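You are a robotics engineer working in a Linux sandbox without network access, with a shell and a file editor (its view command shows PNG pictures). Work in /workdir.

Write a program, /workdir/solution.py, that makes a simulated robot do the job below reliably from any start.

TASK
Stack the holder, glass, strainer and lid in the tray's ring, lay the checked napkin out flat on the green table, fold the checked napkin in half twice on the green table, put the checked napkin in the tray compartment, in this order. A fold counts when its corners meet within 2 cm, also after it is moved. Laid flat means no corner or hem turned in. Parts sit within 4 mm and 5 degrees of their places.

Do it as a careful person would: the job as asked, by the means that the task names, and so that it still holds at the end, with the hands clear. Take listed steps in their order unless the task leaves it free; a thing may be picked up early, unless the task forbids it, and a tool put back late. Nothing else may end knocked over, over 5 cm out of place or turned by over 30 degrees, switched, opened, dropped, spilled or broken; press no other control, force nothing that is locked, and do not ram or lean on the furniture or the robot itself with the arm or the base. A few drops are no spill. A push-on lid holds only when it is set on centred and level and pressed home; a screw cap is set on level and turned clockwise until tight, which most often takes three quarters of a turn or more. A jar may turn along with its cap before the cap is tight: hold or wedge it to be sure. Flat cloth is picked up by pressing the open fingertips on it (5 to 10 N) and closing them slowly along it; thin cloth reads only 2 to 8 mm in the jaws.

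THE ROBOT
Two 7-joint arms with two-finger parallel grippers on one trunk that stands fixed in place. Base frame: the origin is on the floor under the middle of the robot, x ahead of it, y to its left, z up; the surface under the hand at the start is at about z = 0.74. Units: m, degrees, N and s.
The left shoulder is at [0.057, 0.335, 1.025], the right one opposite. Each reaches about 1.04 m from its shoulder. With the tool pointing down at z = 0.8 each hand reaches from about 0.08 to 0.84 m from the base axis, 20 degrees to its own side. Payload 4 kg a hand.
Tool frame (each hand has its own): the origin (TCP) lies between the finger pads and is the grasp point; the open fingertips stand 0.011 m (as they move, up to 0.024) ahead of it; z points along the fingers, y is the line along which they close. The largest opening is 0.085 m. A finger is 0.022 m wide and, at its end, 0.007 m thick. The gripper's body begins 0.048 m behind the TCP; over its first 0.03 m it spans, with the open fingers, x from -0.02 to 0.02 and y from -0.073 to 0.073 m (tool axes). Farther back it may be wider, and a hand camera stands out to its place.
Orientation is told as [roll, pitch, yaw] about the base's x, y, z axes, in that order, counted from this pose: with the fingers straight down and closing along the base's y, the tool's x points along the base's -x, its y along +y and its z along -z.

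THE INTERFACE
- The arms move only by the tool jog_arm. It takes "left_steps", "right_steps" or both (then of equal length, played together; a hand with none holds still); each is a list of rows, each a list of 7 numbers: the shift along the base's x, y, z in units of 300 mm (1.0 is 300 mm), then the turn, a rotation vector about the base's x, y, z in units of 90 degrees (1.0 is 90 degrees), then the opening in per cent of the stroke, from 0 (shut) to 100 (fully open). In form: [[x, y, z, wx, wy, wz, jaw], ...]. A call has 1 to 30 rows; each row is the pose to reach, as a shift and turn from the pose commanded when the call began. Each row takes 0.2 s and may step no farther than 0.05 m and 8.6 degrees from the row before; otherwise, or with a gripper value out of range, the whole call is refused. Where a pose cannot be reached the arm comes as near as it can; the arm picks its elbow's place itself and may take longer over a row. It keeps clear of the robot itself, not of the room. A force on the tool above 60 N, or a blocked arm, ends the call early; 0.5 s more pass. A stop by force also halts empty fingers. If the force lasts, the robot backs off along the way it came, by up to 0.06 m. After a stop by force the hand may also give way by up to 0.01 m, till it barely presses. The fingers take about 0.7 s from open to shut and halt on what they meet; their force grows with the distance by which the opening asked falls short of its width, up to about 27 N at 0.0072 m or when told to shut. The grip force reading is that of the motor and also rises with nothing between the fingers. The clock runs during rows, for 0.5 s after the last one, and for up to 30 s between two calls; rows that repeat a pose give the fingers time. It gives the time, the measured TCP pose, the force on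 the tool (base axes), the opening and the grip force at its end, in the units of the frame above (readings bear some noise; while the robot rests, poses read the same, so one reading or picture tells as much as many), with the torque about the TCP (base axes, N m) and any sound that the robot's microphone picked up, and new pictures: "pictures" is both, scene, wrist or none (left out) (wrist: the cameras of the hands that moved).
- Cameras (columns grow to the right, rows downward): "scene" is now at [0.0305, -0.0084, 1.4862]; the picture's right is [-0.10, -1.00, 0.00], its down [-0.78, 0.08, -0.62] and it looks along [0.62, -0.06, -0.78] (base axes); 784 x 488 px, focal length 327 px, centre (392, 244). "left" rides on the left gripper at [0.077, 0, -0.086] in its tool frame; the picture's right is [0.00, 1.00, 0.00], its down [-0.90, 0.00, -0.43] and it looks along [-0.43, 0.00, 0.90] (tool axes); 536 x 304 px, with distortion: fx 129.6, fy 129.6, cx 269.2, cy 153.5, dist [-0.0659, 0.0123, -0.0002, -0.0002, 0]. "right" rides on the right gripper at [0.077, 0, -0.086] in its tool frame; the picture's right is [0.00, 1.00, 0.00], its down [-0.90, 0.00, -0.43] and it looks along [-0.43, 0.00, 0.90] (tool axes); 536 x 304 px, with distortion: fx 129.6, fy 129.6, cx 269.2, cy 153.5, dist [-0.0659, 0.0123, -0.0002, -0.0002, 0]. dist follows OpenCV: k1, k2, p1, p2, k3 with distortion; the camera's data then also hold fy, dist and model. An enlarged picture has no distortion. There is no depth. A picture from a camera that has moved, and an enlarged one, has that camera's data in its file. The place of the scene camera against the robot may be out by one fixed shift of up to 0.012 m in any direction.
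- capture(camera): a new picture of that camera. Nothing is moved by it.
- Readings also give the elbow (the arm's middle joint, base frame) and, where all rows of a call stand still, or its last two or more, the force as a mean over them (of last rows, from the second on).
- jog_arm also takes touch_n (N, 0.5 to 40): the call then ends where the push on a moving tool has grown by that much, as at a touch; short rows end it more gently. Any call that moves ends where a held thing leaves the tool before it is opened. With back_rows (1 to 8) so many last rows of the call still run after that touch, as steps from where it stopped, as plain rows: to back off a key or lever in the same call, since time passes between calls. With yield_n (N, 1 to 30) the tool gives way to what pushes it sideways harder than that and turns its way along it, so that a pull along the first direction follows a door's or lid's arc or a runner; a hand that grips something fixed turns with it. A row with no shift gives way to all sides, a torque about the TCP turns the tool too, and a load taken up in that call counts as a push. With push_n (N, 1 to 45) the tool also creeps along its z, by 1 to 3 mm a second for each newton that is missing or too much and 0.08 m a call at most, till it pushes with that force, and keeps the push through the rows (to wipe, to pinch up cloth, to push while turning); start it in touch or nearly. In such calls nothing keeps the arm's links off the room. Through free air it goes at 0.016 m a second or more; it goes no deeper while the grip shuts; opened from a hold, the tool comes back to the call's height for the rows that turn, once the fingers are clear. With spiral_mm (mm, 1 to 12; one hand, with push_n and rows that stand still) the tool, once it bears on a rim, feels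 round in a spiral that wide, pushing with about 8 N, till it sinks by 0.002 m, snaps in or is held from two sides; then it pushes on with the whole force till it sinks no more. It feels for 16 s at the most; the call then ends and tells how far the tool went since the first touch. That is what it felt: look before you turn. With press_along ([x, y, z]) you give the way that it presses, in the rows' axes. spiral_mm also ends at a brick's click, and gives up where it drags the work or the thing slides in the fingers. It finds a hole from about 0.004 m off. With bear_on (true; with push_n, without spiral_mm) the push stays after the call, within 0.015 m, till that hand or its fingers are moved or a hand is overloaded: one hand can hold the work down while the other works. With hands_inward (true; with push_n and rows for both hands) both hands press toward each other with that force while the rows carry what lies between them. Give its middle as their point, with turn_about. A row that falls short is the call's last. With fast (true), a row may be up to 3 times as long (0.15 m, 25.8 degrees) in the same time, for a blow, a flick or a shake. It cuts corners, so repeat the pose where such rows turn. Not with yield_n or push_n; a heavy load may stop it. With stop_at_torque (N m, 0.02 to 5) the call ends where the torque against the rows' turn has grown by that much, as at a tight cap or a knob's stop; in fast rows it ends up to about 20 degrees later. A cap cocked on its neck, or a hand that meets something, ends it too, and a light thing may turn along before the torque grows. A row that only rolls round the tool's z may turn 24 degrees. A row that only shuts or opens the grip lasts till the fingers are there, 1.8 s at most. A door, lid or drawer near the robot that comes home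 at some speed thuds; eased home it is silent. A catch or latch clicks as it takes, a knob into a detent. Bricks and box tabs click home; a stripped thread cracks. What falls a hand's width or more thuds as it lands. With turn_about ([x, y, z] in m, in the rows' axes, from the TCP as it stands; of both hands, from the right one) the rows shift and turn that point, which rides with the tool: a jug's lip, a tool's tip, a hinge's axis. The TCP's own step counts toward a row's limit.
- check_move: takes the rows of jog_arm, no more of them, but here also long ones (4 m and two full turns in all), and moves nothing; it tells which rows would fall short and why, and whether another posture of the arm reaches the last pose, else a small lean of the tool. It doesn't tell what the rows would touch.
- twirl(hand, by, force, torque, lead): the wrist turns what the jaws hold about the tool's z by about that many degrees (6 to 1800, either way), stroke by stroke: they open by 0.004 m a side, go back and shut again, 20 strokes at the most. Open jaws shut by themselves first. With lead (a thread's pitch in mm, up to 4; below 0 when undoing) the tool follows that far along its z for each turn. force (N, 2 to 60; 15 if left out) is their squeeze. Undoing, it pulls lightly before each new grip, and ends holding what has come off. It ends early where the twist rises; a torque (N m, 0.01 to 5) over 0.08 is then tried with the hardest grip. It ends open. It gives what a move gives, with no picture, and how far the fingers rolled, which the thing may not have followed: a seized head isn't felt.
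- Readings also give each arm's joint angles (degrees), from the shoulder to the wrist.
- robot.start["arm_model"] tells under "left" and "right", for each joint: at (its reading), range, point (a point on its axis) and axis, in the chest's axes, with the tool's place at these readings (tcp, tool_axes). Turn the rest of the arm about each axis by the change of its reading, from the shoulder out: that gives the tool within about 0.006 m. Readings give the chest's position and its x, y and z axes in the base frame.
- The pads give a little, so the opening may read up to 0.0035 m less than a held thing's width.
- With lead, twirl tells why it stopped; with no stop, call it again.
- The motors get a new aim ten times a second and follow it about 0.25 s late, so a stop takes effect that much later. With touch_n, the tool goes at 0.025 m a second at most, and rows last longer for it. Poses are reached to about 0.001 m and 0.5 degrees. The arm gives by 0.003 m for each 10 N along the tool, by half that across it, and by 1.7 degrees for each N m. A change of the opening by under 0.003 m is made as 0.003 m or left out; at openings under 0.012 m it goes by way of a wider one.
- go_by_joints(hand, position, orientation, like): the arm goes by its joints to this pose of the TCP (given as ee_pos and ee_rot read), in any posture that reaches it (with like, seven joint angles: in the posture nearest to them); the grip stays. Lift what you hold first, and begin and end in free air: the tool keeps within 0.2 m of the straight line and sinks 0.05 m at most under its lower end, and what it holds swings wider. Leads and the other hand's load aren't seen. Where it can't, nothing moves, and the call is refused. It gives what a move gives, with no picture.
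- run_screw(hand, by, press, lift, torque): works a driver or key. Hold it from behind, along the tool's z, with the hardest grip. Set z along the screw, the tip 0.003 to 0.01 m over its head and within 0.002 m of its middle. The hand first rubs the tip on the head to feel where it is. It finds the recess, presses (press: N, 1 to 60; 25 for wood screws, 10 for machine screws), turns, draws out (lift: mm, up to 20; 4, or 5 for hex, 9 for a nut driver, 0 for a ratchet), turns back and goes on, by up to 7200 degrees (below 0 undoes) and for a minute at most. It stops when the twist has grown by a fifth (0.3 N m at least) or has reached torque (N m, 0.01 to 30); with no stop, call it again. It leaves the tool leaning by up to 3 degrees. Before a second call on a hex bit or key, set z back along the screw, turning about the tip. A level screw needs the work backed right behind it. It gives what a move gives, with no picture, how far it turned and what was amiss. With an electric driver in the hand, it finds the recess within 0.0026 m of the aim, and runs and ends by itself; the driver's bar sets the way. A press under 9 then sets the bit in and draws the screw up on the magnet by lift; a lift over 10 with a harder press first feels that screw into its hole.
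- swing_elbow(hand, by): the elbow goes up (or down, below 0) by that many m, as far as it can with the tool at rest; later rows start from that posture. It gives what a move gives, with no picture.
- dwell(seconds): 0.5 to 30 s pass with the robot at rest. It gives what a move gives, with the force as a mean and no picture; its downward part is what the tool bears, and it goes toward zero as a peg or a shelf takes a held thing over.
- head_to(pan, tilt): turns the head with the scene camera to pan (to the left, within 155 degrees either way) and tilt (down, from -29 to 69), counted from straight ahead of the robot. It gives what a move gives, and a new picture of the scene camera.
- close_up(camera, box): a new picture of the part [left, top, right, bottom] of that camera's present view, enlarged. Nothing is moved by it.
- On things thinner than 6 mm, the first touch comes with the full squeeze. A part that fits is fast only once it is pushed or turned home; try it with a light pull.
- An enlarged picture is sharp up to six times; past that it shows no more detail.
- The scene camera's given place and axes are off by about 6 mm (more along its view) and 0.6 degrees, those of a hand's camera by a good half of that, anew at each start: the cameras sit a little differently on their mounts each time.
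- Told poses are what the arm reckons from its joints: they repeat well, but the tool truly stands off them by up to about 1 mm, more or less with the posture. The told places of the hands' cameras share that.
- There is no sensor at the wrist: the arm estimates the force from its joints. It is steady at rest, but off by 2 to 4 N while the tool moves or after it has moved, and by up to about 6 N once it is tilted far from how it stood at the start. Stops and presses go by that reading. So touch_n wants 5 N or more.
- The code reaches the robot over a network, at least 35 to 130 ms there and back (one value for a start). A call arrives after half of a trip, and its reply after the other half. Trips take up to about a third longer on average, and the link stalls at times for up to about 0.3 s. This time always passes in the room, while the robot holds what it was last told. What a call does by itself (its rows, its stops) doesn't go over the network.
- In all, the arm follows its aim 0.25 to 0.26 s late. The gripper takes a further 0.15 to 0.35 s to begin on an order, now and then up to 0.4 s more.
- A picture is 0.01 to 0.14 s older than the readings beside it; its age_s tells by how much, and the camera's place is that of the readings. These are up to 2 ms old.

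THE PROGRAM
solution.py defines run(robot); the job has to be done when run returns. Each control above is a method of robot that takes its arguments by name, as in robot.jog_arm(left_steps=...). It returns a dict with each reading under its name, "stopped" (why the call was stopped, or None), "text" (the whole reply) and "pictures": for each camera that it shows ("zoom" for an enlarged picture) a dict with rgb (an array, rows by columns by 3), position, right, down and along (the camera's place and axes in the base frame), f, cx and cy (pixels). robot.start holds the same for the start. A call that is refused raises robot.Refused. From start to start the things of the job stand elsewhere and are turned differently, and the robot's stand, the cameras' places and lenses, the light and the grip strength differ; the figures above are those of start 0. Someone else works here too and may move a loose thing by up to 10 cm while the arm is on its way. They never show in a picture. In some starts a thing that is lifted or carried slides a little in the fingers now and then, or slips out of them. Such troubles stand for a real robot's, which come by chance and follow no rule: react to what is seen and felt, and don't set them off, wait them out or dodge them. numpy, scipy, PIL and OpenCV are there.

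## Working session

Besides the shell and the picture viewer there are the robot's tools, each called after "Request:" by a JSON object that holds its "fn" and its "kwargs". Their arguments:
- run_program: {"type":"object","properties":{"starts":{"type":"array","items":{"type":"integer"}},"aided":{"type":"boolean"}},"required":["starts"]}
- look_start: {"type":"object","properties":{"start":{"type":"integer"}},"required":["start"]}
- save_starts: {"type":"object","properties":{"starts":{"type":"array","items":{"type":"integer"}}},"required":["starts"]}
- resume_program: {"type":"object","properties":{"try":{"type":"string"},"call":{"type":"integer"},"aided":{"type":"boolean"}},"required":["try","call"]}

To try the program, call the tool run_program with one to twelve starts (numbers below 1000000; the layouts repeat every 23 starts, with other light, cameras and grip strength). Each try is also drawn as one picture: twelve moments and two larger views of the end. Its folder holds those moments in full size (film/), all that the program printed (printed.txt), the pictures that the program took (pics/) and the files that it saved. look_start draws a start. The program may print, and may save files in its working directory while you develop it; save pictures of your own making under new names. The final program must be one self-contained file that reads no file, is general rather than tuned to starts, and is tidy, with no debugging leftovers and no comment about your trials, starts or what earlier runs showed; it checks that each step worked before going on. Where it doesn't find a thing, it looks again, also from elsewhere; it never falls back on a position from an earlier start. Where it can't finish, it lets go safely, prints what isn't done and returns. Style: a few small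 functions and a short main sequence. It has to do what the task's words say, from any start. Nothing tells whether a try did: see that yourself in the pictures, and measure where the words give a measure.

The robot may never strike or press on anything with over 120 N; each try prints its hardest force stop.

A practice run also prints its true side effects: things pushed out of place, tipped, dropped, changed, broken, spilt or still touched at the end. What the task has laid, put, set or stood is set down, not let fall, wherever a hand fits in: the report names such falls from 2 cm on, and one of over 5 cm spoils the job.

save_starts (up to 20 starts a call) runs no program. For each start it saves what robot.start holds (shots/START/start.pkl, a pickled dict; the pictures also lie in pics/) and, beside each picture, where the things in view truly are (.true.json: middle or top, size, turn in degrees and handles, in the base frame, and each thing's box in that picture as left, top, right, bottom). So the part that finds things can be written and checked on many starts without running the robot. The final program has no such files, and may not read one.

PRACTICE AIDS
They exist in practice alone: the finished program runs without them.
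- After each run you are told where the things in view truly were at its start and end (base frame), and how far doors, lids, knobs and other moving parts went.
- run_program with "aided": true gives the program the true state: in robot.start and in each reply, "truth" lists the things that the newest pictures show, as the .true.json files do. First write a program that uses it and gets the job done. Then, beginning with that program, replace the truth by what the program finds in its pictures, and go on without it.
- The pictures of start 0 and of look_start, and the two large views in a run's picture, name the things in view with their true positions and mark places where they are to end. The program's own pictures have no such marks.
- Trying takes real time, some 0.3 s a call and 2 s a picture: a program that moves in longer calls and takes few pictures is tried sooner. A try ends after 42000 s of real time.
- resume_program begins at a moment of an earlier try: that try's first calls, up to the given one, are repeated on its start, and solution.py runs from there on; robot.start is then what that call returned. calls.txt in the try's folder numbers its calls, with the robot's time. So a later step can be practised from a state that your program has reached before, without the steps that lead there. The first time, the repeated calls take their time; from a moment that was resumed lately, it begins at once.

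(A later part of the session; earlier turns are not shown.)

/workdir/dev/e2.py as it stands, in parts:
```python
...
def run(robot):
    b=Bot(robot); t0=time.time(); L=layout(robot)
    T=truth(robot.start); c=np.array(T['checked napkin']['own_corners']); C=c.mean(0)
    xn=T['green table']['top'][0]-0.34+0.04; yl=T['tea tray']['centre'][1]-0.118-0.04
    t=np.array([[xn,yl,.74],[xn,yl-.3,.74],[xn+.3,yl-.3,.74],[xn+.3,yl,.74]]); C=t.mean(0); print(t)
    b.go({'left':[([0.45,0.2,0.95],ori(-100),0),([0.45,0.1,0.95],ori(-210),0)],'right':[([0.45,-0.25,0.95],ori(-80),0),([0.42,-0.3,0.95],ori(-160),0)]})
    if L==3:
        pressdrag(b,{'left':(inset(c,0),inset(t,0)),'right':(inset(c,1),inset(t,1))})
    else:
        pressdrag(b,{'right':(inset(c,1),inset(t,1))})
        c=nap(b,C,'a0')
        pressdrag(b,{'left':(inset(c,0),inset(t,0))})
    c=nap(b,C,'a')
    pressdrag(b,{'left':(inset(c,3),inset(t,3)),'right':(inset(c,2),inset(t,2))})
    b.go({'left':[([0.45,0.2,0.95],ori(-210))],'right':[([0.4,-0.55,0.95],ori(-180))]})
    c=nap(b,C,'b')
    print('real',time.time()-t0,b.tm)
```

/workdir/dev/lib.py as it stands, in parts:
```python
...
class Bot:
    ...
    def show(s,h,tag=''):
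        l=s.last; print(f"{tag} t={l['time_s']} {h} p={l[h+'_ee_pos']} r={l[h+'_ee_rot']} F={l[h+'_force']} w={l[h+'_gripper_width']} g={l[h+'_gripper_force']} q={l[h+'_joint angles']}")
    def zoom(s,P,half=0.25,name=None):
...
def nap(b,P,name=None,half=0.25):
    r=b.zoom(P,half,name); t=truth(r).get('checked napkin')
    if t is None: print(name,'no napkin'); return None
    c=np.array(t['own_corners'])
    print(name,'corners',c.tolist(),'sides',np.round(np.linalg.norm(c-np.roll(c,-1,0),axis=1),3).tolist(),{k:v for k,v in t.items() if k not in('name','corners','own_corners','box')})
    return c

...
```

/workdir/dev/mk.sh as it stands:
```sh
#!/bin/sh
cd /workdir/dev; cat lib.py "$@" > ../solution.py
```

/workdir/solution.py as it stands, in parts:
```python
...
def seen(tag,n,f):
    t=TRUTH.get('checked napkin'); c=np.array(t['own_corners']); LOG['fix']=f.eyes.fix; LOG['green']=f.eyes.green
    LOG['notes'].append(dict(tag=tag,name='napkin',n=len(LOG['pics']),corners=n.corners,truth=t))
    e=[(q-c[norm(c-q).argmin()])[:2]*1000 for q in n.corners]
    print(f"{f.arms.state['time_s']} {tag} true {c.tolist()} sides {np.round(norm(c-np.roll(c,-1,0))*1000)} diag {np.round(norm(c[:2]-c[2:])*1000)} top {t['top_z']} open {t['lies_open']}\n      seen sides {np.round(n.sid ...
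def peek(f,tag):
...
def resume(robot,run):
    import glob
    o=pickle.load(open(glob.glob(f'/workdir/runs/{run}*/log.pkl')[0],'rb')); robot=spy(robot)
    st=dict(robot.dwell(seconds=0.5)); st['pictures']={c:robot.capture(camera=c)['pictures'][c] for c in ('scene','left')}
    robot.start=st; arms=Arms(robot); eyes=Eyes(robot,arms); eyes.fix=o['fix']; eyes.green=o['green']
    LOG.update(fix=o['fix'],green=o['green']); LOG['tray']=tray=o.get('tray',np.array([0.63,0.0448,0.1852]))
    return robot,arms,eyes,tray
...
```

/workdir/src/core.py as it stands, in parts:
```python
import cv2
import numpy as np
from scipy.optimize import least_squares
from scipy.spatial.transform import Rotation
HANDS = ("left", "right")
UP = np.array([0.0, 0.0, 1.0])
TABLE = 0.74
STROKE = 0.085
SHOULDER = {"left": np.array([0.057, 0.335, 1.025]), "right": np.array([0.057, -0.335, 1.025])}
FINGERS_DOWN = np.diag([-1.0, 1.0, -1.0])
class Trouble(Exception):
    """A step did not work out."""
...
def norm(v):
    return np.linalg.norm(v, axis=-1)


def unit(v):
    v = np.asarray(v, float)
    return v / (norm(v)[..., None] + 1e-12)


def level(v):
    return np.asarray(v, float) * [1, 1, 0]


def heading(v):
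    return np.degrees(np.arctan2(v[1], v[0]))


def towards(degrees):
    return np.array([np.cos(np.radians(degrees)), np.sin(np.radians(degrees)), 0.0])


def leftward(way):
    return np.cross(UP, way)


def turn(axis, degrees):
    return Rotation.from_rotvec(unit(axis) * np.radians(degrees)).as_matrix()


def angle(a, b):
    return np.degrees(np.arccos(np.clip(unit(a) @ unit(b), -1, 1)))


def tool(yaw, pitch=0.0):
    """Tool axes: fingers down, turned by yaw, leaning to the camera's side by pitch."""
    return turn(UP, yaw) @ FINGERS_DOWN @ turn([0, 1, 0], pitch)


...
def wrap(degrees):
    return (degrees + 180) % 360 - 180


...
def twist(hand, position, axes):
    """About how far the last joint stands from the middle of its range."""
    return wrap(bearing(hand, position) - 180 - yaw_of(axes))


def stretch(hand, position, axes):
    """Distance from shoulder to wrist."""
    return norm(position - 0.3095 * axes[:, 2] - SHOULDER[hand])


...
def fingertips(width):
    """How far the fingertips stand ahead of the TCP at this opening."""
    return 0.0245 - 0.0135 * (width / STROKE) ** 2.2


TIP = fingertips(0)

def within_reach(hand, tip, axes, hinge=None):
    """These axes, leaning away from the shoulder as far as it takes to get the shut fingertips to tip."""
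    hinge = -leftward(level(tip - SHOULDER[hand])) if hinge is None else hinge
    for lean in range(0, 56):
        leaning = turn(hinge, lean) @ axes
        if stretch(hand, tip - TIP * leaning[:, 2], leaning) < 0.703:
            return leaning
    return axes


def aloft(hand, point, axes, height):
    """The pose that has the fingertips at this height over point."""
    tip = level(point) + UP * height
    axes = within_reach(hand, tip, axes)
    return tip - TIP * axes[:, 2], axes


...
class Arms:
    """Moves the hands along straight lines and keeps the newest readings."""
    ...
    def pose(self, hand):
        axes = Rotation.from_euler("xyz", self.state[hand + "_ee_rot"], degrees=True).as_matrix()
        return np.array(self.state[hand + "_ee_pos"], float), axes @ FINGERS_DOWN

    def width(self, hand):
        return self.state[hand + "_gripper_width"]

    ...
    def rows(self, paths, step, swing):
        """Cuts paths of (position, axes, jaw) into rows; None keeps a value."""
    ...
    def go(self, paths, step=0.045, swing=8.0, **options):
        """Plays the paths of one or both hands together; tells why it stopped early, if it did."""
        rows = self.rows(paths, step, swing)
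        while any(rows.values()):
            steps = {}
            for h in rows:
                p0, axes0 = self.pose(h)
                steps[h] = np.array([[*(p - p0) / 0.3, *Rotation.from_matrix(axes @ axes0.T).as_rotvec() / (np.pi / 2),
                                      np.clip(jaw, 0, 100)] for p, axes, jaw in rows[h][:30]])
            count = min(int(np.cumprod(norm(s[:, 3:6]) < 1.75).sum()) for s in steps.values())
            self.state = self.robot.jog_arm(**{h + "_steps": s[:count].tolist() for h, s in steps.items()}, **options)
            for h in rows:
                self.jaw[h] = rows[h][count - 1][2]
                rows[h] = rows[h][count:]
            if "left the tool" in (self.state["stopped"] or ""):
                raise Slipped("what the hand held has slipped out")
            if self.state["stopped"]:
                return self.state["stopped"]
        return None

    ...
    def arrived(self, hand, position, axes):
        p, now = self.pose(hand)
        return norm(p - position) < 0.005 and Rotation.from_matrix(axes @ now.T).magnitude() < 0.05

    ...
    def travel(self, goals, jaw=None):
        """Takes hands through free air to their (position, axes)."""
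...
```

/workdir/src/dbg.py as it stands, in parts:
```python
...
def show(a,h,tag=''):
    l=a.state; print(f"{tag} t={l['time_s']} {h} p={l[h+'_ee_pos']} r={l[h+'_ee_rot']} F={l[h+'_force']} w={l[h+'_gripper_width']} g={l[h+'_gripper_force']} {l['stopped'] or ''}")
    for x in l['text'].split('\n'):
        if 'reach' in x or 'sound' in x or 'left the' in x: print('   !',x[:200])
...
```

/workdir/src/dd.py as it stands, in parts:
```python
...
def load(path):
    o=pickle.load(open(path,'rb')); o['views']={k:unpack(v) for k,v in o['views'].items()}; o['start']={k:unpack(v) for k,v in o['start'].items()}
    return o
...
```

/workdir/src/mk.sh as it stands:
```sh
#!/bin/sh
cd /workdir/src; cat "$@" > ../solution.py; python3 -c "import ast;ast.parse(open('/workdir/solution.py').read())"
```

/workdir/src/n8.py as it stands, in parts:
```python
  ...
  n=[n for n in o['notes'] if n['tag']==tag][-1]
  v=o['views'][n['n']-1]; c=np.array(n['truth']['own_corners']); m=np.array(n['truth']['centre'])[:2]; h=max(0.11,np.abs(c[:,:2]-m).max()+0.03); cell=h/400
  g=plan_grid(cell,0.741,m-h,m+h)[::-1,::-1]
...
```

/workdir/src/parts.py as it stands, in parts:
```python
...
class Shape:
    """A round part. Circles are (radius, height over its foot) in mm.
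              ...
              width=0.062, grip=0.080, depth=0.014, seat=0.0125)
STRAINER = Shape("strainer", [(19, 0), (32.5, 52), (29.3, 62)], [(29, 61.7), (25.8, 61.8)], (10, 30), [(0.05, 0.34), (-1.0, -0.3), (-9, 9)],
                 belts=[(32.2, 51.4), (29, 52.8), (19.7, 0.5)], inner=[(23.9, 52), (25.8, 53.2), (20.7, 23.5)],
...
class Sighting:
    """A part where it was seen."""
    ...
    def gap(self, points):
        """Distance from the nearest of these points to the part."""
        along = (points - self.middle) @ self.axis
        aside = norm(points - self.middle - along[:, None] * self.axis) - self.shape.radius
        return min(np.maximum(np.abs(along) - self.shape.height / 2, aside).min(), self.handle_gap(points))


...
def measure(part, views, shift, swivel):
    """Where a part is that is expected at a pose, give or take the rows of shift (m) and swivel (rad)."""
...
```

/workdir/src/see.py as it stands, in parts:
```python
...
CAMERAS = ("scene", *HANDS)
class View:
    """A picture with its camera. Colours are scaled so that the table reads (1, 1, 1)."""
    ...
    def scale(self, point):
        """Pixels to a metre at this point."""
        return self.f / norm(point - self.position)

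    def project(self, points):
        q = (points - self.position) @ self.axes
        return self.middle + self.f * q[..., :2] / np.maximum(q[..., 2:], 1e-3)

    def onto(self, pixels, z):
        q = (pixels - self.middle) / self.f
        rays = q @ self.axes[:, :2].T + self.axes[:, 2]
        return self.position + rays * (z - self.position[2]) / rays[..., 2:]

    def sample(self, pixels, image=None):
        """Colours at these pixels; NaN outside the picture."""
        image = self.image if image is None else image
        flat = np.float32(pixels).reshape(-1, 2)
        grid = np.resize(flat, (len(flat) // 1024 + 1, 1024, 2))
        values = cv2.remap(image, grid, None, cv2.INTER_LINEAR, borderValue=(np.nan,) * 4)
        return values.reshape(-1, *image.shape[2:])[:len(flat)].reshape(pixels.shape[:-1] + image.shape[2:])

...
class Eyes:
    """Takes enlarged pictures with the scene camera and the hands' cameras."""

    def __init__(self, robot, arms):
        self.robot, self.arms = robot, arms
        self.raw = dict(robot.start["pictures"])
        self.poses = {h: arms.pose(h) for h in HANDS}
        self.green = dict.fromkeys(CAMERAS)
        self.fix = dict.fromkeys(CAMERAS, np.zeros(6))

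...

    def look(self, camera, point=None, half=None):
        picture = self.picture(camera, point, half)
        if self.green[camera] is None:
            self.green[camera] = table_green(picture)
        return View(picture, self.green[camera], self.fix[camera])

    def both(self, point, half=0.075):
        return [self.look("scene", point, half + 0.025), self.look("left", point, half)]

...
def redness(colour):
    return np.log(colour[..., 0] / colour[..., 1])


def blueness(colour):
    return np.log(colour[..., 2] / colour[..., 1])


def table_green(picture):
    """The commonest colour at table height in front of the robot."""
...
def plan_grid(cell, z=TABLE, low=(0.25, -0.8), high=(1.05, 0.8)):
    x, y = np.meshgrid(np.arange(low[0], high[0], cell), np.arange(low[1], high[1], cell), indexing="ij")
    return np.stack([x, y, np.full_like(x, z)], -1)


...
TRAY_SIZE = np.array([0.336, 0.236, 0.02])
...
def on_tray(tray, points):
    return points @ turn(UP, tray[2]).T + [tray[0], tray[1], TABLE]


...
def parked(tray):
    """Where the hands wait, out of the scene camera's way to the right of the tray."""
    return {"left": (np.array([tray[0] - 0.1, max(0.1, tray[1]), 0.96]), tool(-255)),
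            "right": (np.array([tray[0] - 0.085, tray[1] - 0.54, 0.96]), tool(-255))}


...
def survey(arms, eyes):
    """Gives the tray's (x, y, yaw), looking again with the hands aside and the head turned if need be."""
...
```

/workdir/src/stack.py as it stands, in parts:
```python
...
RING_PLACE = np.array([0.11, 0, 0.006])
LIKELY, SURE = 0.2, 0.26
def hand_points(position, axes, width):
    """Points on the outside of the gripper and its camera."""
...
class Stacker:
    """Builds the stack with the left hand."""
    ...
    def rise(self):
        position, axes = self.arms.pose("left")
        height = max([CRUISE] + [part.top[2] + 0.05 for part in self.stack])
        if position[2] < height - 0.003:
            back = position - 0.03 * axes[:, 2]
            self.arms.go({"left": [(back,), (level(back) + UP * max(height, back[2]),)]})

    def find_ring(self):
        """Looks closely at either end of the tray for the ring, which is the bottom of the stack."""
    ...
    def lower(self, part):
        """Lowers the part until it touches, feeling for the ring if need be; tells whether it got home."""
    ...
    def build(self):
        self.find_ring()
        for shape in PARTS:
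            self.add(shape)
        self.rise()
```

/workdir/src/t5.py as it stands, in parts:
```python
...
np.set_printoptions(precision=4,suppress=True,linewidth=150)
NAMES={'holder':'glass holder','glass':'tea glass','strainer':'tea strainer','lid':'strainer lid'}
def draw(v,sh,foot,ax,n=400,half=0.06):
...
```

```bash
cd /workdir/src; rm -f /tmp/data.pkl; cp napkin.py fold.py old/
cat > napkin.py <<'EOF'


# ---------------------------------------------------------------- seeing the napkin

SIDE = 0.314
CHECK = 0.0291
CLOTH = TABLE + 0.001


class Napkin:
    """The napkin's outline, with its corners in the order near left, near right, far right, far left.

    Places on the cloth are counted in checks, with whole numbers on the red stripes.
    """

    def __init__(self, view, outline):
        self.view, self.outline = view, outline
        self.share = cv2.contourArea(np.float32(outline[:, :2])) / SIDE ** 2
        hull = outline[cv2.convexHull(np.float32(outline[:, :2]), returnPoints=False)[:, 0]]
        quads = [widest_quad(hull, start) for start in range(0, 90, 15)]
        corners = max(quads, key=lambda quad: cv2.contourArea(np.float32(quad[:, :2])))
        self.centre = corners.mean(0)
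        diagonals = np.array([towards(135 + 90 * k) for k in range(4)])
        self.corners = max((np.roll(corners, k, 0) for k in range(4)),
                           key=lambda c: (unit(c - self.centre) * diagonals).sum() - 8 * max(0, 0.24 - norm(c[1] - c[2])))

    def span(self, point, way):
        """Where the line through point along way enters and leaves the cloth."""
        near = self.outline[np.abs((self.outline - point) @ leftward(way)) < 0.012]
        along = (near - point) @ way
        middle = (along.min() + along.max()) / 2
        return point + way * np.median(along[along < middle]), point + way * np.median(along[along >= middle])

    def ruler(self, k):
        """Points along the side from corner k, and the count of checks at each."""
        a, b = self.corners[k], self.corners[(k + 1) % 4]
        way, t = unit(b - a), np.arange(0, norm(b - a), 0.001)
        points = a + t[:, None] * way
        red = stripes(self.view, points, leftward(way))
        wave = (red - red.mean()) * np.exp(-2j * np.pi * t / CHECK) * np.clip(np.minimum(t, t[-1] - t) / 0.008, 0, 1)
        return points, t / CHECK + np.unwrap(np.angle(gaussian_filter1d(wave, 20, mode="constant"))) / (2 * np.pi)

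    def middle_mark(self, k):
        """Where between two stripes the middle of this side and of the opposite one falls."""
        marks = [sign * self.ruler(side)[1][[0, -1]].mean() for sign, side in ((1, k), (-1, (k + 2) % 4))]
        return np.angle(np.exp(2j * np.pi * np.array(marks)).sum()) / (2 * np.pi)

    def halfway(self, k, mark):
        """The point near the middle of the side from corner k where the checks show this mark."""
        points, checks = self.ruler(k)
        return points[np.abs(checks - mark - np.round(checks[[0, -1]].mean() - mark)).argmin()]

    def sharpness(self, k):
        """How far corner k stands out from the hems beside it; a corner that is turned in is blunt."""
        near = self.outline[np.abs(norm(self.outline - self.corners[k]) - 0.014) < 0.002] - self.corners[k]
        inward = unit(inset(self.corners, k, 1) - self.corners[k])
        sides = [near[near @ leftward(inward) * sign > 0] @ inward for sign in (1, -1)]
        return np.mean([side.mean() if len(side) else 0 for side in sides])

    def flat(self):
        """Whether the whole area, all the checks along each hem and four sharp corners show."""
        return self.share > 0.955 and all(np.ptp(self.ruler(k)[1]) > 10.4 and self.sharpness(k) > 0.008 for k in range(4))

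    def still_in(self, view):
        """Whether a newer view shows no table where the cloth was."""
        inside = self.outline + 0.007 * unit(self.centre - self.outline)
        return np.mean(redness(view.sample(view.project(inside))) < 0.1) < 0.07


def inset(corners, k, depth):
    return corners[k] + depth * (unit(corners[(k + 1) % 4] - corners[k]) + unit(corners[k - 1] - corners[k]))


def widest_quad(hull, start):
    """Four points of the hull, anticlockwise, that enclose as much as any near them."""
    quad = np.array([hull[(hull @ towards(start + 90 * k)).argmax()] for k in range(4)])
    for k in list(range(4)) * 3:
        quad[k] = hull[(hull @ leftward(quad[k - 1] - quad[(k + 1) % 4])).argmax()]
    return quad


def spot_napkin(view, z=CLOTH):
    """The patch of red checks, if all of it is in view."""
    red = redness(view.image)
    cloth = cv2.morphologyEx(np.uint8((red > 0.17) & (blueness(view.image) > -0.14)), cv2.MORPH_OPEN, np.ones((5, 5)))
    checks = np.uint8((red > 0.75) & (cloth > 0))
    count, labels = cv2.connectedComponents(cloth)
    votes = np.bincount(labels[checks > 0], minlength=count)
    if votes.max() < 150:
        return None
    patch = np.uint8(labels == votes.argmax())
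    pixels = max(cv2.findContours(patch, cv2.RETR_EXTERNAL, cv2.CHAIN_APPROX_NONE)[0], key=len)[:, 0]
    outline = view.onto(pixels, z)
    unchecked = cv2.distanceTransform(1 - checks, cv2.DIST_L2, 3)[patch > 0].max() / view.scale(outline[0])
    if pixels.min() < 2 or (pixels.max(0) > np.array(patch.shape[::-1]) - 3).any() or unchecked > 0.05:
        return None
    return Napkin(view, outline)


def stripes(view, points, aside):
    """How red the cloth is beside each point, over the width of one check."""
    band = points[:, None] + np.arange(0.01, 0.01 + CHECK, 0.002)[:, None] * aside
    return np.nan_to_num(redness(view.sample(view.project(band)))).mean(1)


def way_to_mark(view, point, way, aside, mark):
    """How far it is along way from point to the nearest place where the checks show this mark."""
    t = np.arange(-1, 1, 0.02)
    wave = stripes(view, point + CHECK * t[:, None] * way, aside) * (1 + np.cos(np.pi * t))
    return CHECK * np.angle((wave * np.exp(2j * np.pi * (t + mark))).sum()) / (2 * np.pi)


def cloth_edge(view, point, inward):
    """Where the cloth begins on the line through point; None if that is not near."""
    t = np.arange(-0.016, 0.0161, 0.0005)
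    band = point + t[:, None, None] * inward + np.linspace(-0.018, 0.018, 13)[:, None] * leftward(inward)
    covered = (redness(view.sample(view.project(band))) > 0.17).mean(1)
    if covered[:4].mean() > 0.2 or covered[-4:].mean() < 0.8:
        return None
    return point + inward * (t[-1] - 0.0005 * covered.sum())


def table_front(view, tray):
    """The x of the table's near edge to the right of the tray."""
    grid = plan_grid(0.002, TABLE, (0.15, tray[1] - 0.5), (tray[0], tray[1] - 0.15))
    green = np.abs(redness(view.sample(view.project(grid)))) < 0.12
    solid = cv2.erode(np.uint8(green), np.ones((9, 1)), anchor=(0, 0)).mean(1) > 0.3
    return grid[solid.argmax(), 0, 0]
EOF
cat > fold.py <<'EOF'


# ---------------------------------------------------------------- handling the napkin

HOVER = 0.92
NEAR, FAR = (0, 1), (3, 2)
COMPARTMENT, COMPARTMENT_SIZE = np.array([-0.052, 0, 0]), np.array([0.22, 0.216, 1])
ONE_LAYER = ((42, 42, 34, 26, 26), (18, 0))
TWO_LAYERS = ((50, 50, 42, 34, 26, 26), (18, 0))
PACKET = ((50, 50, 42, 34, 26, 26), (18, 9, 0))


def touching(point, axes, jaw, height):
    """The pose that has the fingertips' lowest edge at this height over point."""
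    edge = fingertips(jaw / 100 * STROKE) * axes[:, 2] - 0.011 * np.clip(axes[2, 0] / 0.04, -1, 1) * axes[:, 0]
    edge -= 0.007 * np.clip(axes[2, 1] / 0.1, -1, 1) * axes[:, 1]
    return level(point) + UP * height - edge, axes, jaw


def abreast(points, pitches):
    """Holds (point, axes) for two hands that stand side by side and close across the line between them."""
    way = points[1] - points[0]
    return {h: (p, within_reach(h, p + 0.045 * UP, tool(heading(way) - 180, pitch), -leftward(way)))
            for h, p, pitch in zip(HANDS, points, pitches)}


class Folder:
    """Spreads, folds and puts away the napkin with both hands."""

    def __init__(self, arms, eyes, tray):
        self.arms, self.eyes, self.tray = arms, eyes, tray
        self.park = parked(tray)
        self.stand_back()
        self.front = table_front(eyes.look("scene"), tray)
        self.left = min(on_tray(tray, TRAY_SIZE * [i, j, 0] / 2)[1] for i in (-1, 1) for j in (-1, 1))
        self.middle = np.array([self.front + 0.21, self.left - 0.21, CLOTH])
        self.napkin = self.marks = self.pitches = None

    def tips(self, hand):
        position, axes = self.arms.pose(hand)
        return position + TIP * axes[:, 2]

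    def stand_back(self):
        """Takes both hands up and out of the scene camera's way."""
        arms = self.arms
        arms.go({h: [aloft(h, self.tips(h), arms.pose(h)[1], HOVER)] for h in HANDS if self.tips(h)[2] < HOVER - 0.01})
        if not all(arms.arrived(h, *self.park[h]) for h in HANDS):
            arms.travel(self.park)

    def look(self):
        """Finds the napkin; if need be in a wider view, and with the hands farther aside."""
        for aside in (0, 0.14):
            self.park = {h: (p + [0, side * aside, 0], axes) for side, (h, (p, axes)) in zip((1, -1), self.park.items())}
            self.stand_back()
            for half in (0.22, 0.34, 0.5):
                self.napkin = spot_napkin(self.eyes.look("scene", self.middle, half), self.middle[2])
                if self.napkin:
                    return self.napkin
        raise Trouble("the napkin is not to be seen")

    def hover(self, holds, jaw, height):
        """Brings the fingertips to this height over the holds."""
        if max(norm(level(self.tips(h) - point)) for h, (point, _) in holds.items()) > 0.08:
            self.arms.travel({h: aloft(h, *hold, HOVER) for h, hold in holds.items()}, jaw=jaw)
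        self.arms.go({h: [touching(*hold, jaw, height)] for h, hold in holds.items()})

    def press_on(self, holds, jaw, force):
        """Sets the fingertips on the cloth; gives the options that keep them pressed there, or None if it was moved."""
        self.hover(holds, jaw, 0.785)
        if not self.napkin.still_in(self.eyes.look("scene", self.napkin.centre, 0.22)):
            return None
        offset = max(0.0, *(self.arms.state[h + "_force"][2] for h in holds))
        self.arms.go({h: [touching(*hold, jaw, TABLE + 0.004)] for h, hold in holds.items()}, step=0.021)
        return dict(push_n=force + offset, press_along=[0, 0, -1])

    def drag(self, pair, depth, goal):
        """Presses shut fingertips on the cloth this deep inside two corners and slides them to goal(corners, k)."""
        for _ in range(3):
            corners = self.look().corners
            starts, ends = [inset(corners, k, depth) for k in pair], [goal(corners, k) for k in pair]
            yaw = np.clip(heading(starts[1] - starts[0]), -115, -65) - 180
            close = min(norm(starts[1] - starts[0]), norm(ends[1] - ends[0])) < 0.22
            holds = {}
            for h, a, b, pitch in zip(HANDS, starts, ends, (18, -12) if close else (6, -6)):
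                farthest = max(a, b, key=lambda p: norm(p - SHOULDER[h]))
                holds[h] = a, within_reach(h, farthest + 0.04 * UP, tool(yaw, pitch))
            pressing = self.press_on(holds, 0, 6)
            if pressing:
                self.arms.go({h: [()] * 3 for h in HANDS}, **pressing)
                self.arms.go({h: [(self.arms.pose(h)[0] + level(b - a),)] for h, a, b in zip(HANDS, starts, ends)},
                             step=0.015, **pressing)
                return

    def lay_flat(self):
        """Pulls the corners out into a square beside the tray. A push inward first rolls out what is tucked under."""
        deep, wide = SIDE + 0.015, SIDE + 0.004
        square = np.array([[0, 0, 0], [0, -wide, 0], [deep, -wide, 0], [deep, 0, 0]]) + [self.front + 0.025, self.left - 0.038, CLOTH]
        self.drag(NEAR, 0.02, lambda corners, k: inset(square, k, 0.02))
        for pair in (FAR, NEAR, FAR, NEAR, FAR):
            self.drag(pair, 0.045, lambda corners, k: inset(corners, k, 0.07))
            self.drag(pair, 0.02, lambda corners, k: inset(square, k, 0.02))
            if self.look().flat():
                self.marks = self.napkin.middle_mark(1), self.napkin.middle_mark(0)
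                return
        raise Trouble("the napkin does not lie flat")

    def pinch(self, points, pitches, stages, least, toward=np.zeros(3)):
        """Gathers a ridge of cloth in each hand; tells whether both are thick enough. The hands can follow one finger."""
        arms, holds = self.arms, abreast(points, pitches)
        self.pitches = pitches
        pressing = self.press_on(holds, stages[0][0], 8)
        if not pressing:
            return False
        for stage in stages:
            paths = {h: [] for h in HANDS}
            for h, (_, axes) in holds.items():
                tip = arms.pose(h)[0] + axes[:, 2] * fingertips(arms.jaw[h] / 100 * STROKE)
                for k, jaw in enumerate(stage):
                    # A row without a shift would wait for the fingers.
                    nudge = 0.001 * level(axes[:, 0]) * (k % 2 == 0 and jaw > 0)
                    follow = toward * (arms.jaw[h] - jaw) / 200 * STROKE
                    paths[h].append((tip + nudge + follow - axes[:, 2] * fingertips(jaw / 100 * STROKE), axes, jaw))
            arms.go(paths, **pressing)
        if min(arms.width(h) for h in HANDS) > least:
            return True
        self.let_go(np.zeros(3))
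        return False

    def swing(self, stations, pull=0.0):
        """Carries the held edge through stations of (middle, height, heading, roll of the hands)."""
        half = (norm(level(self.tips("right") - self.tips("left"))) + pull) / 2
        paths = {h: [aloft(h, middle + side * half * towards(way), turn(towards(way), roll) @ tool(way - 180, pitch), TABLE + height)
                     for middle, height, way, roll in stations]
                 for h, side, pitch in zip(HANDS, (-1, 1), self.pitches)}
        self.arms.go(paths, step=0.035)

    def held_edge(self):
        left, right = self.tips("left"), self.tips("right")
        return (left + right) / 2, heading(right - left)

    def let_go(self, ahead):
        """Opens the fingers, keeping the one over the cloth where it is, and draws them off."""
        steps = [(ahead * jaw / 200 * STROKE + 0.001 * k * UP, jaw) for k, jaw in enumerate((15, 30, 30, 30), 1)]
        steps.append((0.022 * ahead + 0.04 * UP, 30))
        self.arms.go({h: [(self.arms.pose(h)[0] + shift, None, jaw) for shift, jaw in steps] for h in HANDS})

    def sight(self, ends, mark, pitches, jaw):
        """Measures both ends of a fold line with the hands' cameras; None if the cloth does not end there."""
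        way = unit(ends[1] - ends[0])
        self.hover(abreast([end - 0.035 * way for end in ends], pitches), jaw, 0.81)
        found = []
        for hand, end, inward in zip(HANDS, ends, (way, -way)):
            view = self.eyes.look(hand, end + 0.015 * inward, 0.05)
            found.append(cloth_edge(view, end + leftward(way) * way_to_mark(view, end, leftward(way), inward, mark), inward))
        return None if any(end is None for end in found) else found

    def take_across(self, ends, mark, insets, pitches, stages, least):
        """Pinches both ends of a fold line and lifts them until the two halves hang; tells whether that worked."""
        ends = self.sight(ends, mark, pitches, stages[0][0])
        if ends is None:
            return False
        way = unit(ends[1] - ends[0])
        if not self.pinch((ends[0] + insets[0] * way, ends[1] - insets[1] * way), pitches, stages, least):
            return False
        middle, way = self.held_edge()
        self.swing([(middle, height, way, 0) for height in (0.03, 0.175)], pull=0.003)
        return True

    def check_size(self, share, what):
        if abs(self.look().share / share - 1) > 0.12:
            raise Trouble(f"{what} has not come out even")

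    def fold_once(self):
        """Lifts the middle line and lays the hanging halves down with the crease towards the tray.

        The half that comes to lie below is left a little longer, so that the next pinch takes both layers.
        """
        for _ in range(3):
            mark = self.marks[0] - 0.0015 / CHECK
            left, right = self.napkin.halfway(3, -mark), self.napkin.halfway(1, mark)
            if self.take_across(self.napkin.span(left, unit(right - left)), mark, (0.009, 0.018), (12, 15), ONE_LAYER, 0.0008):
                break
            self.lay_flat()
        else:
            raise Trouble("the fingers do not get hold of the napkin")
        middle, way = self.held_edge()
        end, ahead = np.array([self.front + 0.03 + SIDE / 2, min(self.left - 0.09, -0.13), TABLE]), towards(90)
        self.swing([((middle + end - 0.19 * ahead) / 2, 0.175, way / 2, -15)]
                   + [(end - back * ahead, height, 0, -25) for back, height in ((0.19, 0.175), (0.155, 0.14), (0.08, 0.08), (0, 0.012))])
        self.let_go(ahead)
        self.check_size(1 / 2, "the first fold")

    def fold_again(self):
        """Lifts the middle of the folded strip and lays its halves down with the crease towards the robot."""
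        for _ in range(3):
            napkin, mark = self.napkin, self.marks[1]
            ends = napkin.span(napkin.halfway(1, mark), -leftward(unit(napkin.corners[3] - napkin.corners[0])))
            if self.take_across(ends, mark, (-0.002, 0.0035), (14, -12), TWO_LAYERS, 0.0024):
                break
            self.look()
        else:
            raise Trouble("the fingers do not get hold of both layers of the napkin")
        end, ahead = np.array([max(0.485, self.front + 0.08), self.held_edge()[0][1], TABLE]), towards(180)
        self.swing([(end - back * ahead, height, -90, roll)
                    for back, height, roll in ((0.19, 0.175, 0), (0.155, 0.14, 5), (0.08, 0.08, 15), (0, 0.014, 25))])
        self.let_go(ahead)
        self.check_size(1 / 4, "the second fold")

    def put_away(self):
        """Scoops up the last crease and lays the hanging napkin into the compartment."""
        for _ in range(3):
            way = unit(self.napkin.corners[1] - self.napkin.corners[0])
            inward = leftward(way)
            left, right = self.napkin.span(self.napkin.span(self.napkin.centre, inward)[0] + 0.03 * inward, way)
            if self.pinch((left + 0.012 * way - 0.025 * inward, right - 0.008 * way - 0.025 * inward), (16, -10), PACKET, 0.0024, inward):
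                break
            self.look()
        else:
            raise Trouble("the fingers do not get hold of the folded napkin")
        middle, way = self.held_edge()
        end, ahead = on_tray(self.tray, COMPARTMENT - [0.06, 0, 0]), -towards(self.tray[2])
        self.swing([(middle, 0.03, way, 0), (middle + 0.08 * inward, 0.2, way, 0)])
        self.swing([(end - back * ahead, height, self.tray[2] - 90, roll) for back, height, roll in
                    ((0.12, 0.2, 0), (0.155, 0.18, 0), (0.14, 0.14, 5), (0.075, 0.085, 12), (0, 0.02, 20))])
        self.let_go(ahead)
        self.middle = on_tray(self.tray, COMPARTMENT + 0.012 * UP)
        self.park["left"] = self.middle + [-0.05, 0.3, 0.22], tool(-255)
        corners = (self.look().corners - self.middle) @ turn(UP, self.tray[2])
        if (np.abs(corners) > COMPARTMENT_SIZE / 2).any() or abs(4 * self.napkin.share - 1) > 0.2:
            raise Trouble("the napkin does not lie folded in the compartment")
EOF
cat > main.py <<'EOF'


# ---------------------------------------------------------------- the job

def let_go_safely(arms):
    """Sets down whatever the hands hold and lifts them clear."""
    holding = [h for h in HANDS if arms.jaw[h] < 1 and arms.width(h) > 0.0008]
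    with suppress(Slipped):
        arms.go({h: [(level(arms.pose(h)[0]) + UP * (TABLE + 0.03),)] for h in holding}, step=0.005, touch_n=6)
    arms.go({h: [(None, None, min(100, 100 * (arms.width(h) + 0.02) / STROKE))] for h in holding})
    arms.go({h: [(arms.pose(h)[0] + UP * max(0, 0.96 - arms.pose(h)[0][2]),)] for h in HANDS})


def steps(arms, eyes):
    """Does the job, pausing after each of its steps."""
    stacker = Stacker(arms, eyes, survey(arms, eyes))
    yield stacker.build()
    folder = Folder(arms, eyes, stacker.tray)
    yield folder.lay_flat()
    yield folder.fold_once()
    yield folder.fold_again()
    yield folder.put_away()
    yield stacker.check()


def run(robot):
    arms = Arms(robot)
    left_to_do = ["the stack", "laying the napkin flat", "the first fold", "the second fold", "putting the napkin away",
                  "the last check of the stack"]
    try:
        for _ in steps(arms, Eyes(robot, arms)):
            left_to_do.pop(0)
        print("The job is done.")
    except (Trouble, robot.Refused) as trouble:
        print(f"Stopped: {trouble}. Not done: {', '.join(left_to_do)}.")
        let_go_safely(arms)
EOF
python3 - <<'EOF'
s=open('core.py').read()
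s=s.replace("import cv2\nimport numpy as np\nfrom scipy.optimize","from contextlib import suppress\n\nimport cv2\nimport numpy as np\nfrom scipy.ndimage import gaussian_filter1d\nfrom scipy.optimize")
open('core.py','w').write(s)
s=open('see.py').read()
old=s[s.index("    def look(self, camera"):s.index("    def both(")]
new='''    def look(self, camera, point=None, half=None):
        picture = self.picture(camera, point, half)
        if self.green[camera] is None:
            self.green[camera] = table_green(picture if point is None else self.picture(camera))
        return View(picture, self.green[camera], self.fix[camera])

'''
s=s.replace(old,new); open('see.py','w').write(s)
s=open('stack.py').read()
s+='''
    def check(self):
        """Looks once more whether the lid is on top of the stack."""
        lid = self.stack[-1]
        seen = measure(lid, [self.eyes.look("scene", lid.middle, 0.1)], np.diag([0.003, 0.003, 0.001]), 0.05 * np.eye(3)[:2])
        if seen.score < SURE or norm(seen.top - lid.top) > 0.006:
            raise Trouble("the stack does not stand as it was built")
'''
open('stack.py','w').write(s)
EOF
```

```text
(no output)
```

```bash
cd /workdir/src; cat > dbg.py <<'EOF'


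import pickle, time, traceback
def truth(r): return {t['name']:t for t in r.get('truth',[])}
def show(a,h,tag=''):
    l=a.state; print(f"{l['time_s']} {tag} {h} p={l[h+'_ee_pos']} r={l[h+'_ee_rot']} F={l[h+'_force']} w={l[h+'_gripper_width']} g={l[h+'_gripper_force']}")
def pack(pic):
    d={k:v for k,v in pic.items() if k!='rgb'}; d['png']=cv2.imencode('.png',pic['rgb'])[1]; return d
np.set_printoptions(precision=4,suppress=True,linewidth=170)
NAMES={'holder':'glass holder','glass':'tea glass','strainer':'tea strainer','lid':'strainer lid','ring':'tea tray'}
LOG={'pics':[],'notes':[]}; TRUTH={}; G={}
def now(): return G['arms'].state['time_s']
def spy(robot):
    orig=robot.close_up
    class R:
        def __getattr__(s,k): return getattr(robot,k)
        def close_up(s,**kw):
            r=orig(**kw); d=pack(r['pictures']['zoom']); d.update(cam=kw['camera'],box=kw['box'],truth=truth(r),t=now()); LOG['pics'].append(d); TRUTH.update(truth(r)); return r
        def jog_arm(s,**kw):
            r=robot.jog_arm(**kw)
            if r['stopped'] and 'touch_n' not in kw: print(r['time_s'],'  STOP',r['stopped'][:160])
            for x in r['text'].split('\n'):
                if 'reach' in x or 'sound' in x.lower() or 'left the' in x: print(r['time_s'],'  !',x[:160])
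            return r
        def go_by_joints(s,**kw): print(now(),'  BY JOINTS',kw['hand']); return robot.go_by_joints(**kw)
    TRUTH.update(truth(robot.start)); LOG['truth0']=dict(TRUTH); LOG['start']={k:pack(v) for k,v in robot.start['pictures'].items()}
    return R()
def hook(owner,name,after=None,before=None):
    get,put=(owner.__getitem__,owner.__setitem__) if isinstance(owner,dict) else (lambda k:getattr(owner,k),lambda k,v:setattr(owner,k,v))
    f=get(name)
    def g(*a,**k):
        if before: before(*a,**k)
        r=f(*a,**k)
        if after:
            try: after(r,*a,**k)
            except Exception: traceback.print_exc()
        return r
    put(name,g)
def note(tag,part,ref=None):
    t=TRUTH.get(NAMES[part.shape.name])
    LOG['notes'].append(dict(tag=tag,name=part.shape.name,n=len(LOG['pics']),foot=part.foot,axis=part.axis,truth=t,pose=G['arms'].pose('left'),ref=ref))
    print(f"{now()} {tag} {part.shape.name} mid {part.middle} tilt {angle(part.axis,UP):.1f} sc {part.score:.2f}",'' if part.handle is None else 'h %.0f'%heading(part.handle),'' if ref is None else f'off {np.round((part.foot-ref)*1000,1)}','| true',t and (t.get('centre'),t.get('tilt'),t.get('yaw')))
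def dump():
    LOG.update(fix=G['eyes'].fix,green=G['eyes'].green)
    if 'f' in G: LOG.update(tray=G['f'].tray,marks=G['f'].marks)
    pickle.dump(LOG,open('log.pkl','wb'))
def corners():
    t=TRUTH.get('checked napkin')
    if not t: return None,''
    c=np.array(t['own_corners']); return c,f"true {c.tolist()} sides {np.round(norm(c-np.roll(c,-1,0))*1000)} diag {np.round(norm(c[:2]-c[2:])*1000)} top {t['top_z']} open {t['lies_open']}"
def seen(n,f):
    c,txt=corners(); LOG['notes'].append(dict(tag='look',name='napkin',n=len(LOG['pics']),corners=n.corners,truth=TRUTH.get('checked napkin')))
    e='' if c is None or n.share<0.53 else np.round([(q-c[norm(c-q).argmin()])[:2]*1000 for q in n.corners]).astype(int).tolist()
    print(f"{now()} look {txt}\n      seen {np.round(n.corners[:,:2],3).tolist() if c is None or n.share<0.53 else ''} share {n.share:.3f} err {e} checks {[round(float(np.ptp(n.ruler(k)[1])),2) for k in range(4)]} sharp {[round(float(n.sharpness(k))*1000,1) for k in range(4)]}")
def peek(f,tag):
    f.eyes.look('scene',f.middle+[0,0.05,0.04],0.25); c,txt=corners()
    LOG['notes'].append(dict(tag=tag,name='napkin',n=len(LOG['pics']),corners=None,truth=TRUTH.get('checked napkin'))); print(now(),tag,txt); return c
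def pinched(r,f,points,*a,**k):
    A=f.arms; way=unit(points[1]-points[0])
    print(now(),'pinch',r,[(A.width(h),A.state[h+'_gripper_force'],A.state[h+'_force'][2]) for h in HANDS],'drift',[round(float((f.tips(h)-p)@leftward(way))*1000,1) for h,p in zip(HANDS,points)])
    for h in HANDS: f.eyes.robot.close_up(camera=h,box=[200,130,340,230])
    c=peek(f,'pinched')
    if c is not None: print('      along',[(np.round((c-f.tips(h))@leftward(way)*1000)).tolist() for h in HANDS])
def sighted(r,f,ends,mark,*a):
    print(now(),'sight',mark,'shift',None if r is None else [np.round((a-b)[:2]*1000,1).tolist() for a,b in zip(r,ends)],'ends',None if r is None else np.round(r,4)[:,:2].tolist())
    if r is not None and norm(r[0]-r[1])<0.2:
        v=G['view']; w=unit(r[0]-r[1]); hem=f.marks[0]-5.34
        s=[way_to_mark(v,r[1]+0.045*w,w,sg*leftward(w),hem+0.045/CHECK) for sg in (1,-1)]; print('      stagger',np.round(np.array(s)*1000,1))
def swung(r,f,stations,**k):
    if k.get('pull'): peek(f,'hang')
def watch(arms,tray):
    st=Sighting(Shape('s',[(34,0),(34,132)],[(1,1)],(1,1),[(0,1)]*3),on_tray(tray,RING_PLACE),UP); rows=arms.rows
    def spied(paths,step,swing):
        r=rows(paths,step,swing)
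        for h in r:
            g=min(st.gap(hand_points(p,a,j/100*STROKE)) for p,a,j in r[h])
            if g<0.028: print(f'{now()}   NEAR stack {h} {g:.3f}')
        return r
    arms.rows=spied
def hooks():
    g=globals()
    hook(Arms,'__init__',lambda r,a,*_:G.update(arms=a)); hook(Eyes,'__init__',lambda r,e,*_:G.update(eyes=e))
    hook(Eyes,'look',lambda r,*a:G.update(view=r))
    hook(g,'survey',lambda r,a,e:print(now(),'tray',r,{k:np.round(v*1000,1).tolist() for k,v in e.fix.items()},(TRUTH.get('tea tray') or {}).get('centre')))
    hook(g,'measure',lambda r,p,*a:note('measure',r,p.foot)); hook(g,'spot',lambda r,*a:note('spot',r))
    hook(Stacker,'pick',lambda r,s,sh:show(s.arms,'left','picked' if r else 'MISSED'))
    hook(Stacker,'lower',lambda r,s,p:show(s.arms,'left','lowered' if r else 'NOT HOME'))
    hook(Stacker,'seated',lambda r,s,sh:print(now(),'seated',sh.name,r,'real',round(time.time()-G['t0'])))
    hook(Folder,'__init__',lambda r,f,a,e,t:(G.update(f=f),watch(a,t),print('front',f.front,'left',f.left)))
    hook(Folder,'look',seen); hook(Folder,'pinch',pinched); hook(Folder,'sight',sighted); hook(Folder,'swing',swung)
    hook(Folder,'press_on',lambda r,*a:r or print(now(),'MOVED'))
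    for k in ('lay_flat','fold_once','fold_again','put_away'): hook(Folder,k,lambda r,f,k=k:print(now(),'==',k,'done; real',round(time.time()-G['t0'])))
def resume(robot,run):
    import glob
    o=pickle.load(open(glob.glob(f'/workdir/runs/{run}*/log.pkl')[0],'rb'))
    st=dict(robot.dwell(seconds=0.5)); st['pictures']={c:robot.capture(camera=c)['pictures'][c] for c in CAMERAS}
    robot.start=st; arms=Arms(robot); eyes=Eyes(robot,arms); eyes.fix=o['fix']; eyes.green=o['green']
    return arms,eyes,o
job=run
def run(robot):
    G['t0']=time.time(); robot=spy(robot); hooks()
    try: dev(robot)
    except Trouble as e: print('TROUBLE',e)
    finally: dump(); print('real',time.time()-G['t0'])
def dev(robot): job(robot)
EOF
cat > xc.py <<'EOF'
def dev(robot):
    arms=Arms(robot); eyes=Eyes(robot,arms); st=Stacker(arms,eyes,survey(arms,eyes)); st.find_ring(); st.rise()
    f=Folder(arms,eyes,st.tray); f.lay_flat(); f.fold_once(); f.fold_again(); f.put_away()
EOF
cat > mock.py <<'EOF'
src=''.join(open(f).read() for f in ('core.py','see.py','parts.py','stack.py','napkin.py','fold.py','main.py')); exec(src)
class Bot:
    Refused=ValueError
    def __init__(s,tray):
        s.P={h:list(parked(tray)[h]) for h in HANDS}; s.jaw=dict.fromkeys(HANDS,100); s.t=0; s.tray=tray; s.log=[]; s.j7={h:twist(h,*s.P[h]) for h in HANDS}; s.start=s.state()
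        s.st=Sighting(Shape('s',[(34,0),(34,132)],[(1,1)],(1,1),[(0,1)]*3),on_tray(tray,RING_PLACE),UP)
    def state(s):
        d={'stopped':None,'time_s':s.t}
        for h in HANDS:
            d.update({h+'_ee_pos':s.P[h][0],h+'_ee_rot':Rotation.from_matrix(s.P[h][1]@FINGERS_DOWN).as_euler('xyz',degrees=True),h+'_force':[0,0,0],h+'_gripper_width':max(0.003,s.jaw[h]*STROKE/100),h+'_joint angles':[0]*6+[s.j7[h]*(1 if h=='left' else -1)]})
        return d
    def jog_arm(s,**k):
        P0={h:tuple(s.P[h]) for h in HANDS}; n=len(k.get('left_steps') or k.get('right_steps')); m=dict(stack=1,lo=1,hi=0,tw=0,hands=1,tray=1)
        for i in range(n):
            pts={}
            for h in HANDS:
                if h+'_steps' in k:
                    r=np.array(k[h+'_steps'][i]); new=[P0[h][0]+0.3*r[:3],Rotation.from_rotvec(r[3:6]*np.pi/2).as_matrix()@P0[h][1]]
                    assert norm(new[0]-s.P[h][0])<0.05 and np.degrees(Rotation.from_matrix(new[1]@s.P[h][1].T).magnitude())<8.6
                    s.P[h]=new; s.jaw[h]=r[6]; s.j7[h]+=wrap(twist(h,*new)-s.j7[h])
                pts[h]=hand_points(*s.P[h],s.jaw[h]*STROKE/100); e=stretch(h,*s.P[h])
                q=pts[h]-[*s.tray[:2],TABLE]; out=(np.abs(q)-TRAY_SIZE/2)[:,:2].max(1); wall=np.hypot(np.maximum(0,np.abs(out+0.003)-0.003),np.maximum(0,q[:,2]-0.02)).min()
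                m.update(stack=min(m['stack'],s.st.gap(pts[h])),lo=min(m['lo'],e),hi=max(m['hi'],e),tw=max(m['tw'],abs(s.j7[h])),tray=min(m['tray'],wall))
            m['hands']=min(m['hands'],norm(pts['left'][:,None]-pts['right']).min())
        s.t+=0.2*n+0.5; s.log.append(m); return s.state()
class N:
    def __init__(s,c): s.corners=np.array([[*p,CLOTH] for p in c]); s.centre=s.corners.mean(0); s.outline=np.vstack([np.linspace(a,b,300) for a,b in zip(s.corners,np.roll(s.corners,-1,0))]); s.share=cv2.contourArea(np.float32(s.corners[:,:2]))/SIDE**2
    span=Napkin.span; flat=lambda s:True; still_in=lambda s,v:True; middle_mark=lambda s,k:0
    def halfway(s,k,m): return (s.corners[k]+s.corners[(k+1)%4])/2
class E:
    def look(s,*a): return None
def rect(x0,x1,y0,y1): return N([(x0,y0),(x0,y1),(x1,y1),(x1,y0)])
way_to_mark=lambda *a:0; cloth_edge=lambda v,p,i:p
for xe in (0.325,0.375,0.425):
  for ty in (-0.005,0.045,0.095,0.195):
    if xe==0.425 and ty<0: continue
    tray=np.array([xe+0.205,ty,0]); b=Bot(tray); a=Arms(b); table_front=lambda *a:xe; f=Folder(a,E(),tray); L=f.left; yc=min(L-0.09,-0.13); x2=max(0.485,xe+0.08)
    o=np.array([xe-0.375,ty+0.005]); q=[N(np.array([[0.587,-0.175],[0.435,-0.311],[0.70,-0.465],[0.83,-0.337]])+o),N(np.array([[0.403,-0.16],[0.394,-0.478],[0.71,-0.45],[0.716,-0.167]])+o),N(np.array([[0.403,-0.16],[0.394,-0.478],[0.70,-0.45],[0.708,-0.175]])+o),
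       rect(xe+0.035,xe+0.35,L-0.04,L-0.355),rect(xe+0.02,xe+0.337,yc+0.01,yc-0.148),rect(x2-0.015,x2+0.14,yc+0.008,yc-0.148),rect(xe+0.08,xe+0.235,ty+0.078,ty-0.078)]
    spot_napkin=lambda *a:q.pop(0); out=[]
    for st in (f.lay_flat,f.fold_once,f.fold_again,f.put_away):
        b.log=[]; st(); out.append(' '.join(f"{k} {(max if k in('hi','tw') else min)(m[k] for m in b.log)*(1 if k=='tw' else 1000):.0f}" for k in b.log[0]))
    print(xe,ty,round(b.t)); [print('    ',x) for x in out]
EOF
python3 - < mock.py
```

```text
0.325 -0.005 86
     stack 31 lo 331 hi 710 tw 120 hands 14 tray 41
     stack 41 lo 461 hi 678 tw 78 hands 93 tray 31
     stack 60 lo 288 hi 700 tw 92 hands 3 tray 55
     stack 44 lo 308 hi 700 tw 127 hands 7 tray 12
0.325 0.045 85
     stack 36 lo 317 hi 709 tw 128 hands 8 tray 41
     stack 41 lo 419 hi 646 tw 84 hands 93 tray 31
     stack 63 lo 278 hi 700 tw 98 hands 3 tray 55
     stack 44 lo 280 hi 697 tw 132 hands 7 tray 12
0.325 0.095 83
     stack 42 lo 302 hi 706 tw 135 hands 7 tray 41
     stack 58 lo 393 hi 657 tw 90 hands 93 tray 44
     stack 71 lo 276 hi 700 tw 102 hands 3 tray 59
     stack 44 lo 258 hi 690 tw 136 hands 7 tray 12
0.325 0.195 85
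     stack 46 lo 293 hi 702 tw 148 hands 7 tray 41
     stack 58 lo 393 hi 657 tw 102 hands 93 tray 45
     stack 121 lo 276 hi 700 tw 102 hands 3 tray 105
     stack 44 lo 242 hi 699 tw 143 hands 7 tray 12
0.375 -0.005 86
     stack 29 lo 379 hi 713 tw 119 hands 16 tray 41
     stack 41 lo 489 hi 701 tw 79 hands 93 tray 31
     stack 74 lo 288 hi 701 tw 92 hands 3 tray 55
     stack 44 lo 347 hi 700 tw 123 hands 7 tray 12
0.375 0.045 84
     stack 32 lo 364 hi 711 tw 126 hands 14 tray 41
     stack 41 lo 450 hi 683 tw 84 hands 93 tray 31
     stack 74 lo 278 hi 700 tw 97 hands 3 tray 55
     stack 44 lo 322 hi 697 tw 128 hands 7 tray 12
0.375 0.095 83
     stack 36 lo 350 hi 709 tw 133 hands 9 tray 41
     stack 58 lo 426 hi 697 tw 90 hands 93 tray 44
     stack 87 lo 276 hi 700 tw 101 hands 3 tray 59
     stack 44 lo 303 hi 690 tw 132 hands 7 tray 12
0.375 0.195 85
     stack 43 lo 342 hi 703 tw 144 hands 7 tray 41
     stack 58 lo 426 hi 697 tw 101 hands 93 tray 45
     stack 121 lo 276 hi 700 tw 101 hands 3 tray 105
     stack 45 lo 290 hi 702 tw 139 hands 7 tray 12
0.425 0.045 84
     stack 29 lo 411 hi 711 tw 125 hands 15 tray 40
     stack 41 lo 484 hi 702 tw 85 hands 92 tray 31
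     stack 81 lo 297 hi 702 tw 97 hands 3 tray 55
     stack 44 lo 366 hi 701 tw 125 hands 7 tray 12
0.425 0.095 83
     stack 34 lo 399 hi 713 tw 131 hands 14 tray 41
     stack 58 lo 461 hi 716 tw 90 hands 85 tray 44
     stack 88 lo 295 hi 701 tw 100 hands 3 tray 59
     stack 45 lo 350 hi 699 tw 129 hands 7 tray 12
0.425 0.195 85
     stack 39 lo 392 hi 707 tw 142 hands 10 tray 41
     stack 58 lo 461 hi 716 tw 100 hands 85 tray 45
     stack 121 lo 295 hi 701 tw 100 hands 3 tray 105
     stack 45 lo 338 hi 701 tw 136 hands 7 tray 12
```

```bash
cd /workdir/src; python3 - <<'EOF'
s=open('core.py').read()
old=s[s.index("def within_reach"):s.index("def aloft")]
new='''def within_reach(hand, tip, axes, hinge=None):
    """These axes, leaning from or to the shoulder as far as it takes to get the shut fingertips to tip."""
    hinge = -leftward(level(tip - SHOULDER[hand])) if hinge is None else hinge
    for lean in sorted(range(-20, 56), key=abs):
        leaning = turn(hinge, lean) @ axes
        if 0.275 < stretch(hand, tip - TIP * leaning[:, 2], leaning) < 0.703:
            return leaning
    return axes


'''
open('core.py','w').write(s.replace(old,new))
EOF
python3 - < mock.py | sed -n 16,20p; cat > ALL <<'EOF'
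core.py see.py parts.py stack.py napkin.py fold.py main.py
EOF
./mk.sh $(cat ALL) dbg.py
```

```text
0.325 0.195 85
     stack 46 lo 293 hi 702 tw 148 hands 7 tray 41
     stack 58 lo 393 hi 657 tw 102 hands 93 tray 45
     stack 121 lo 276 hi 700 tw 102 hands 3 tray 105
     stack 44 lo 263 hi 699 tw 143 hands 7 tray 12
```

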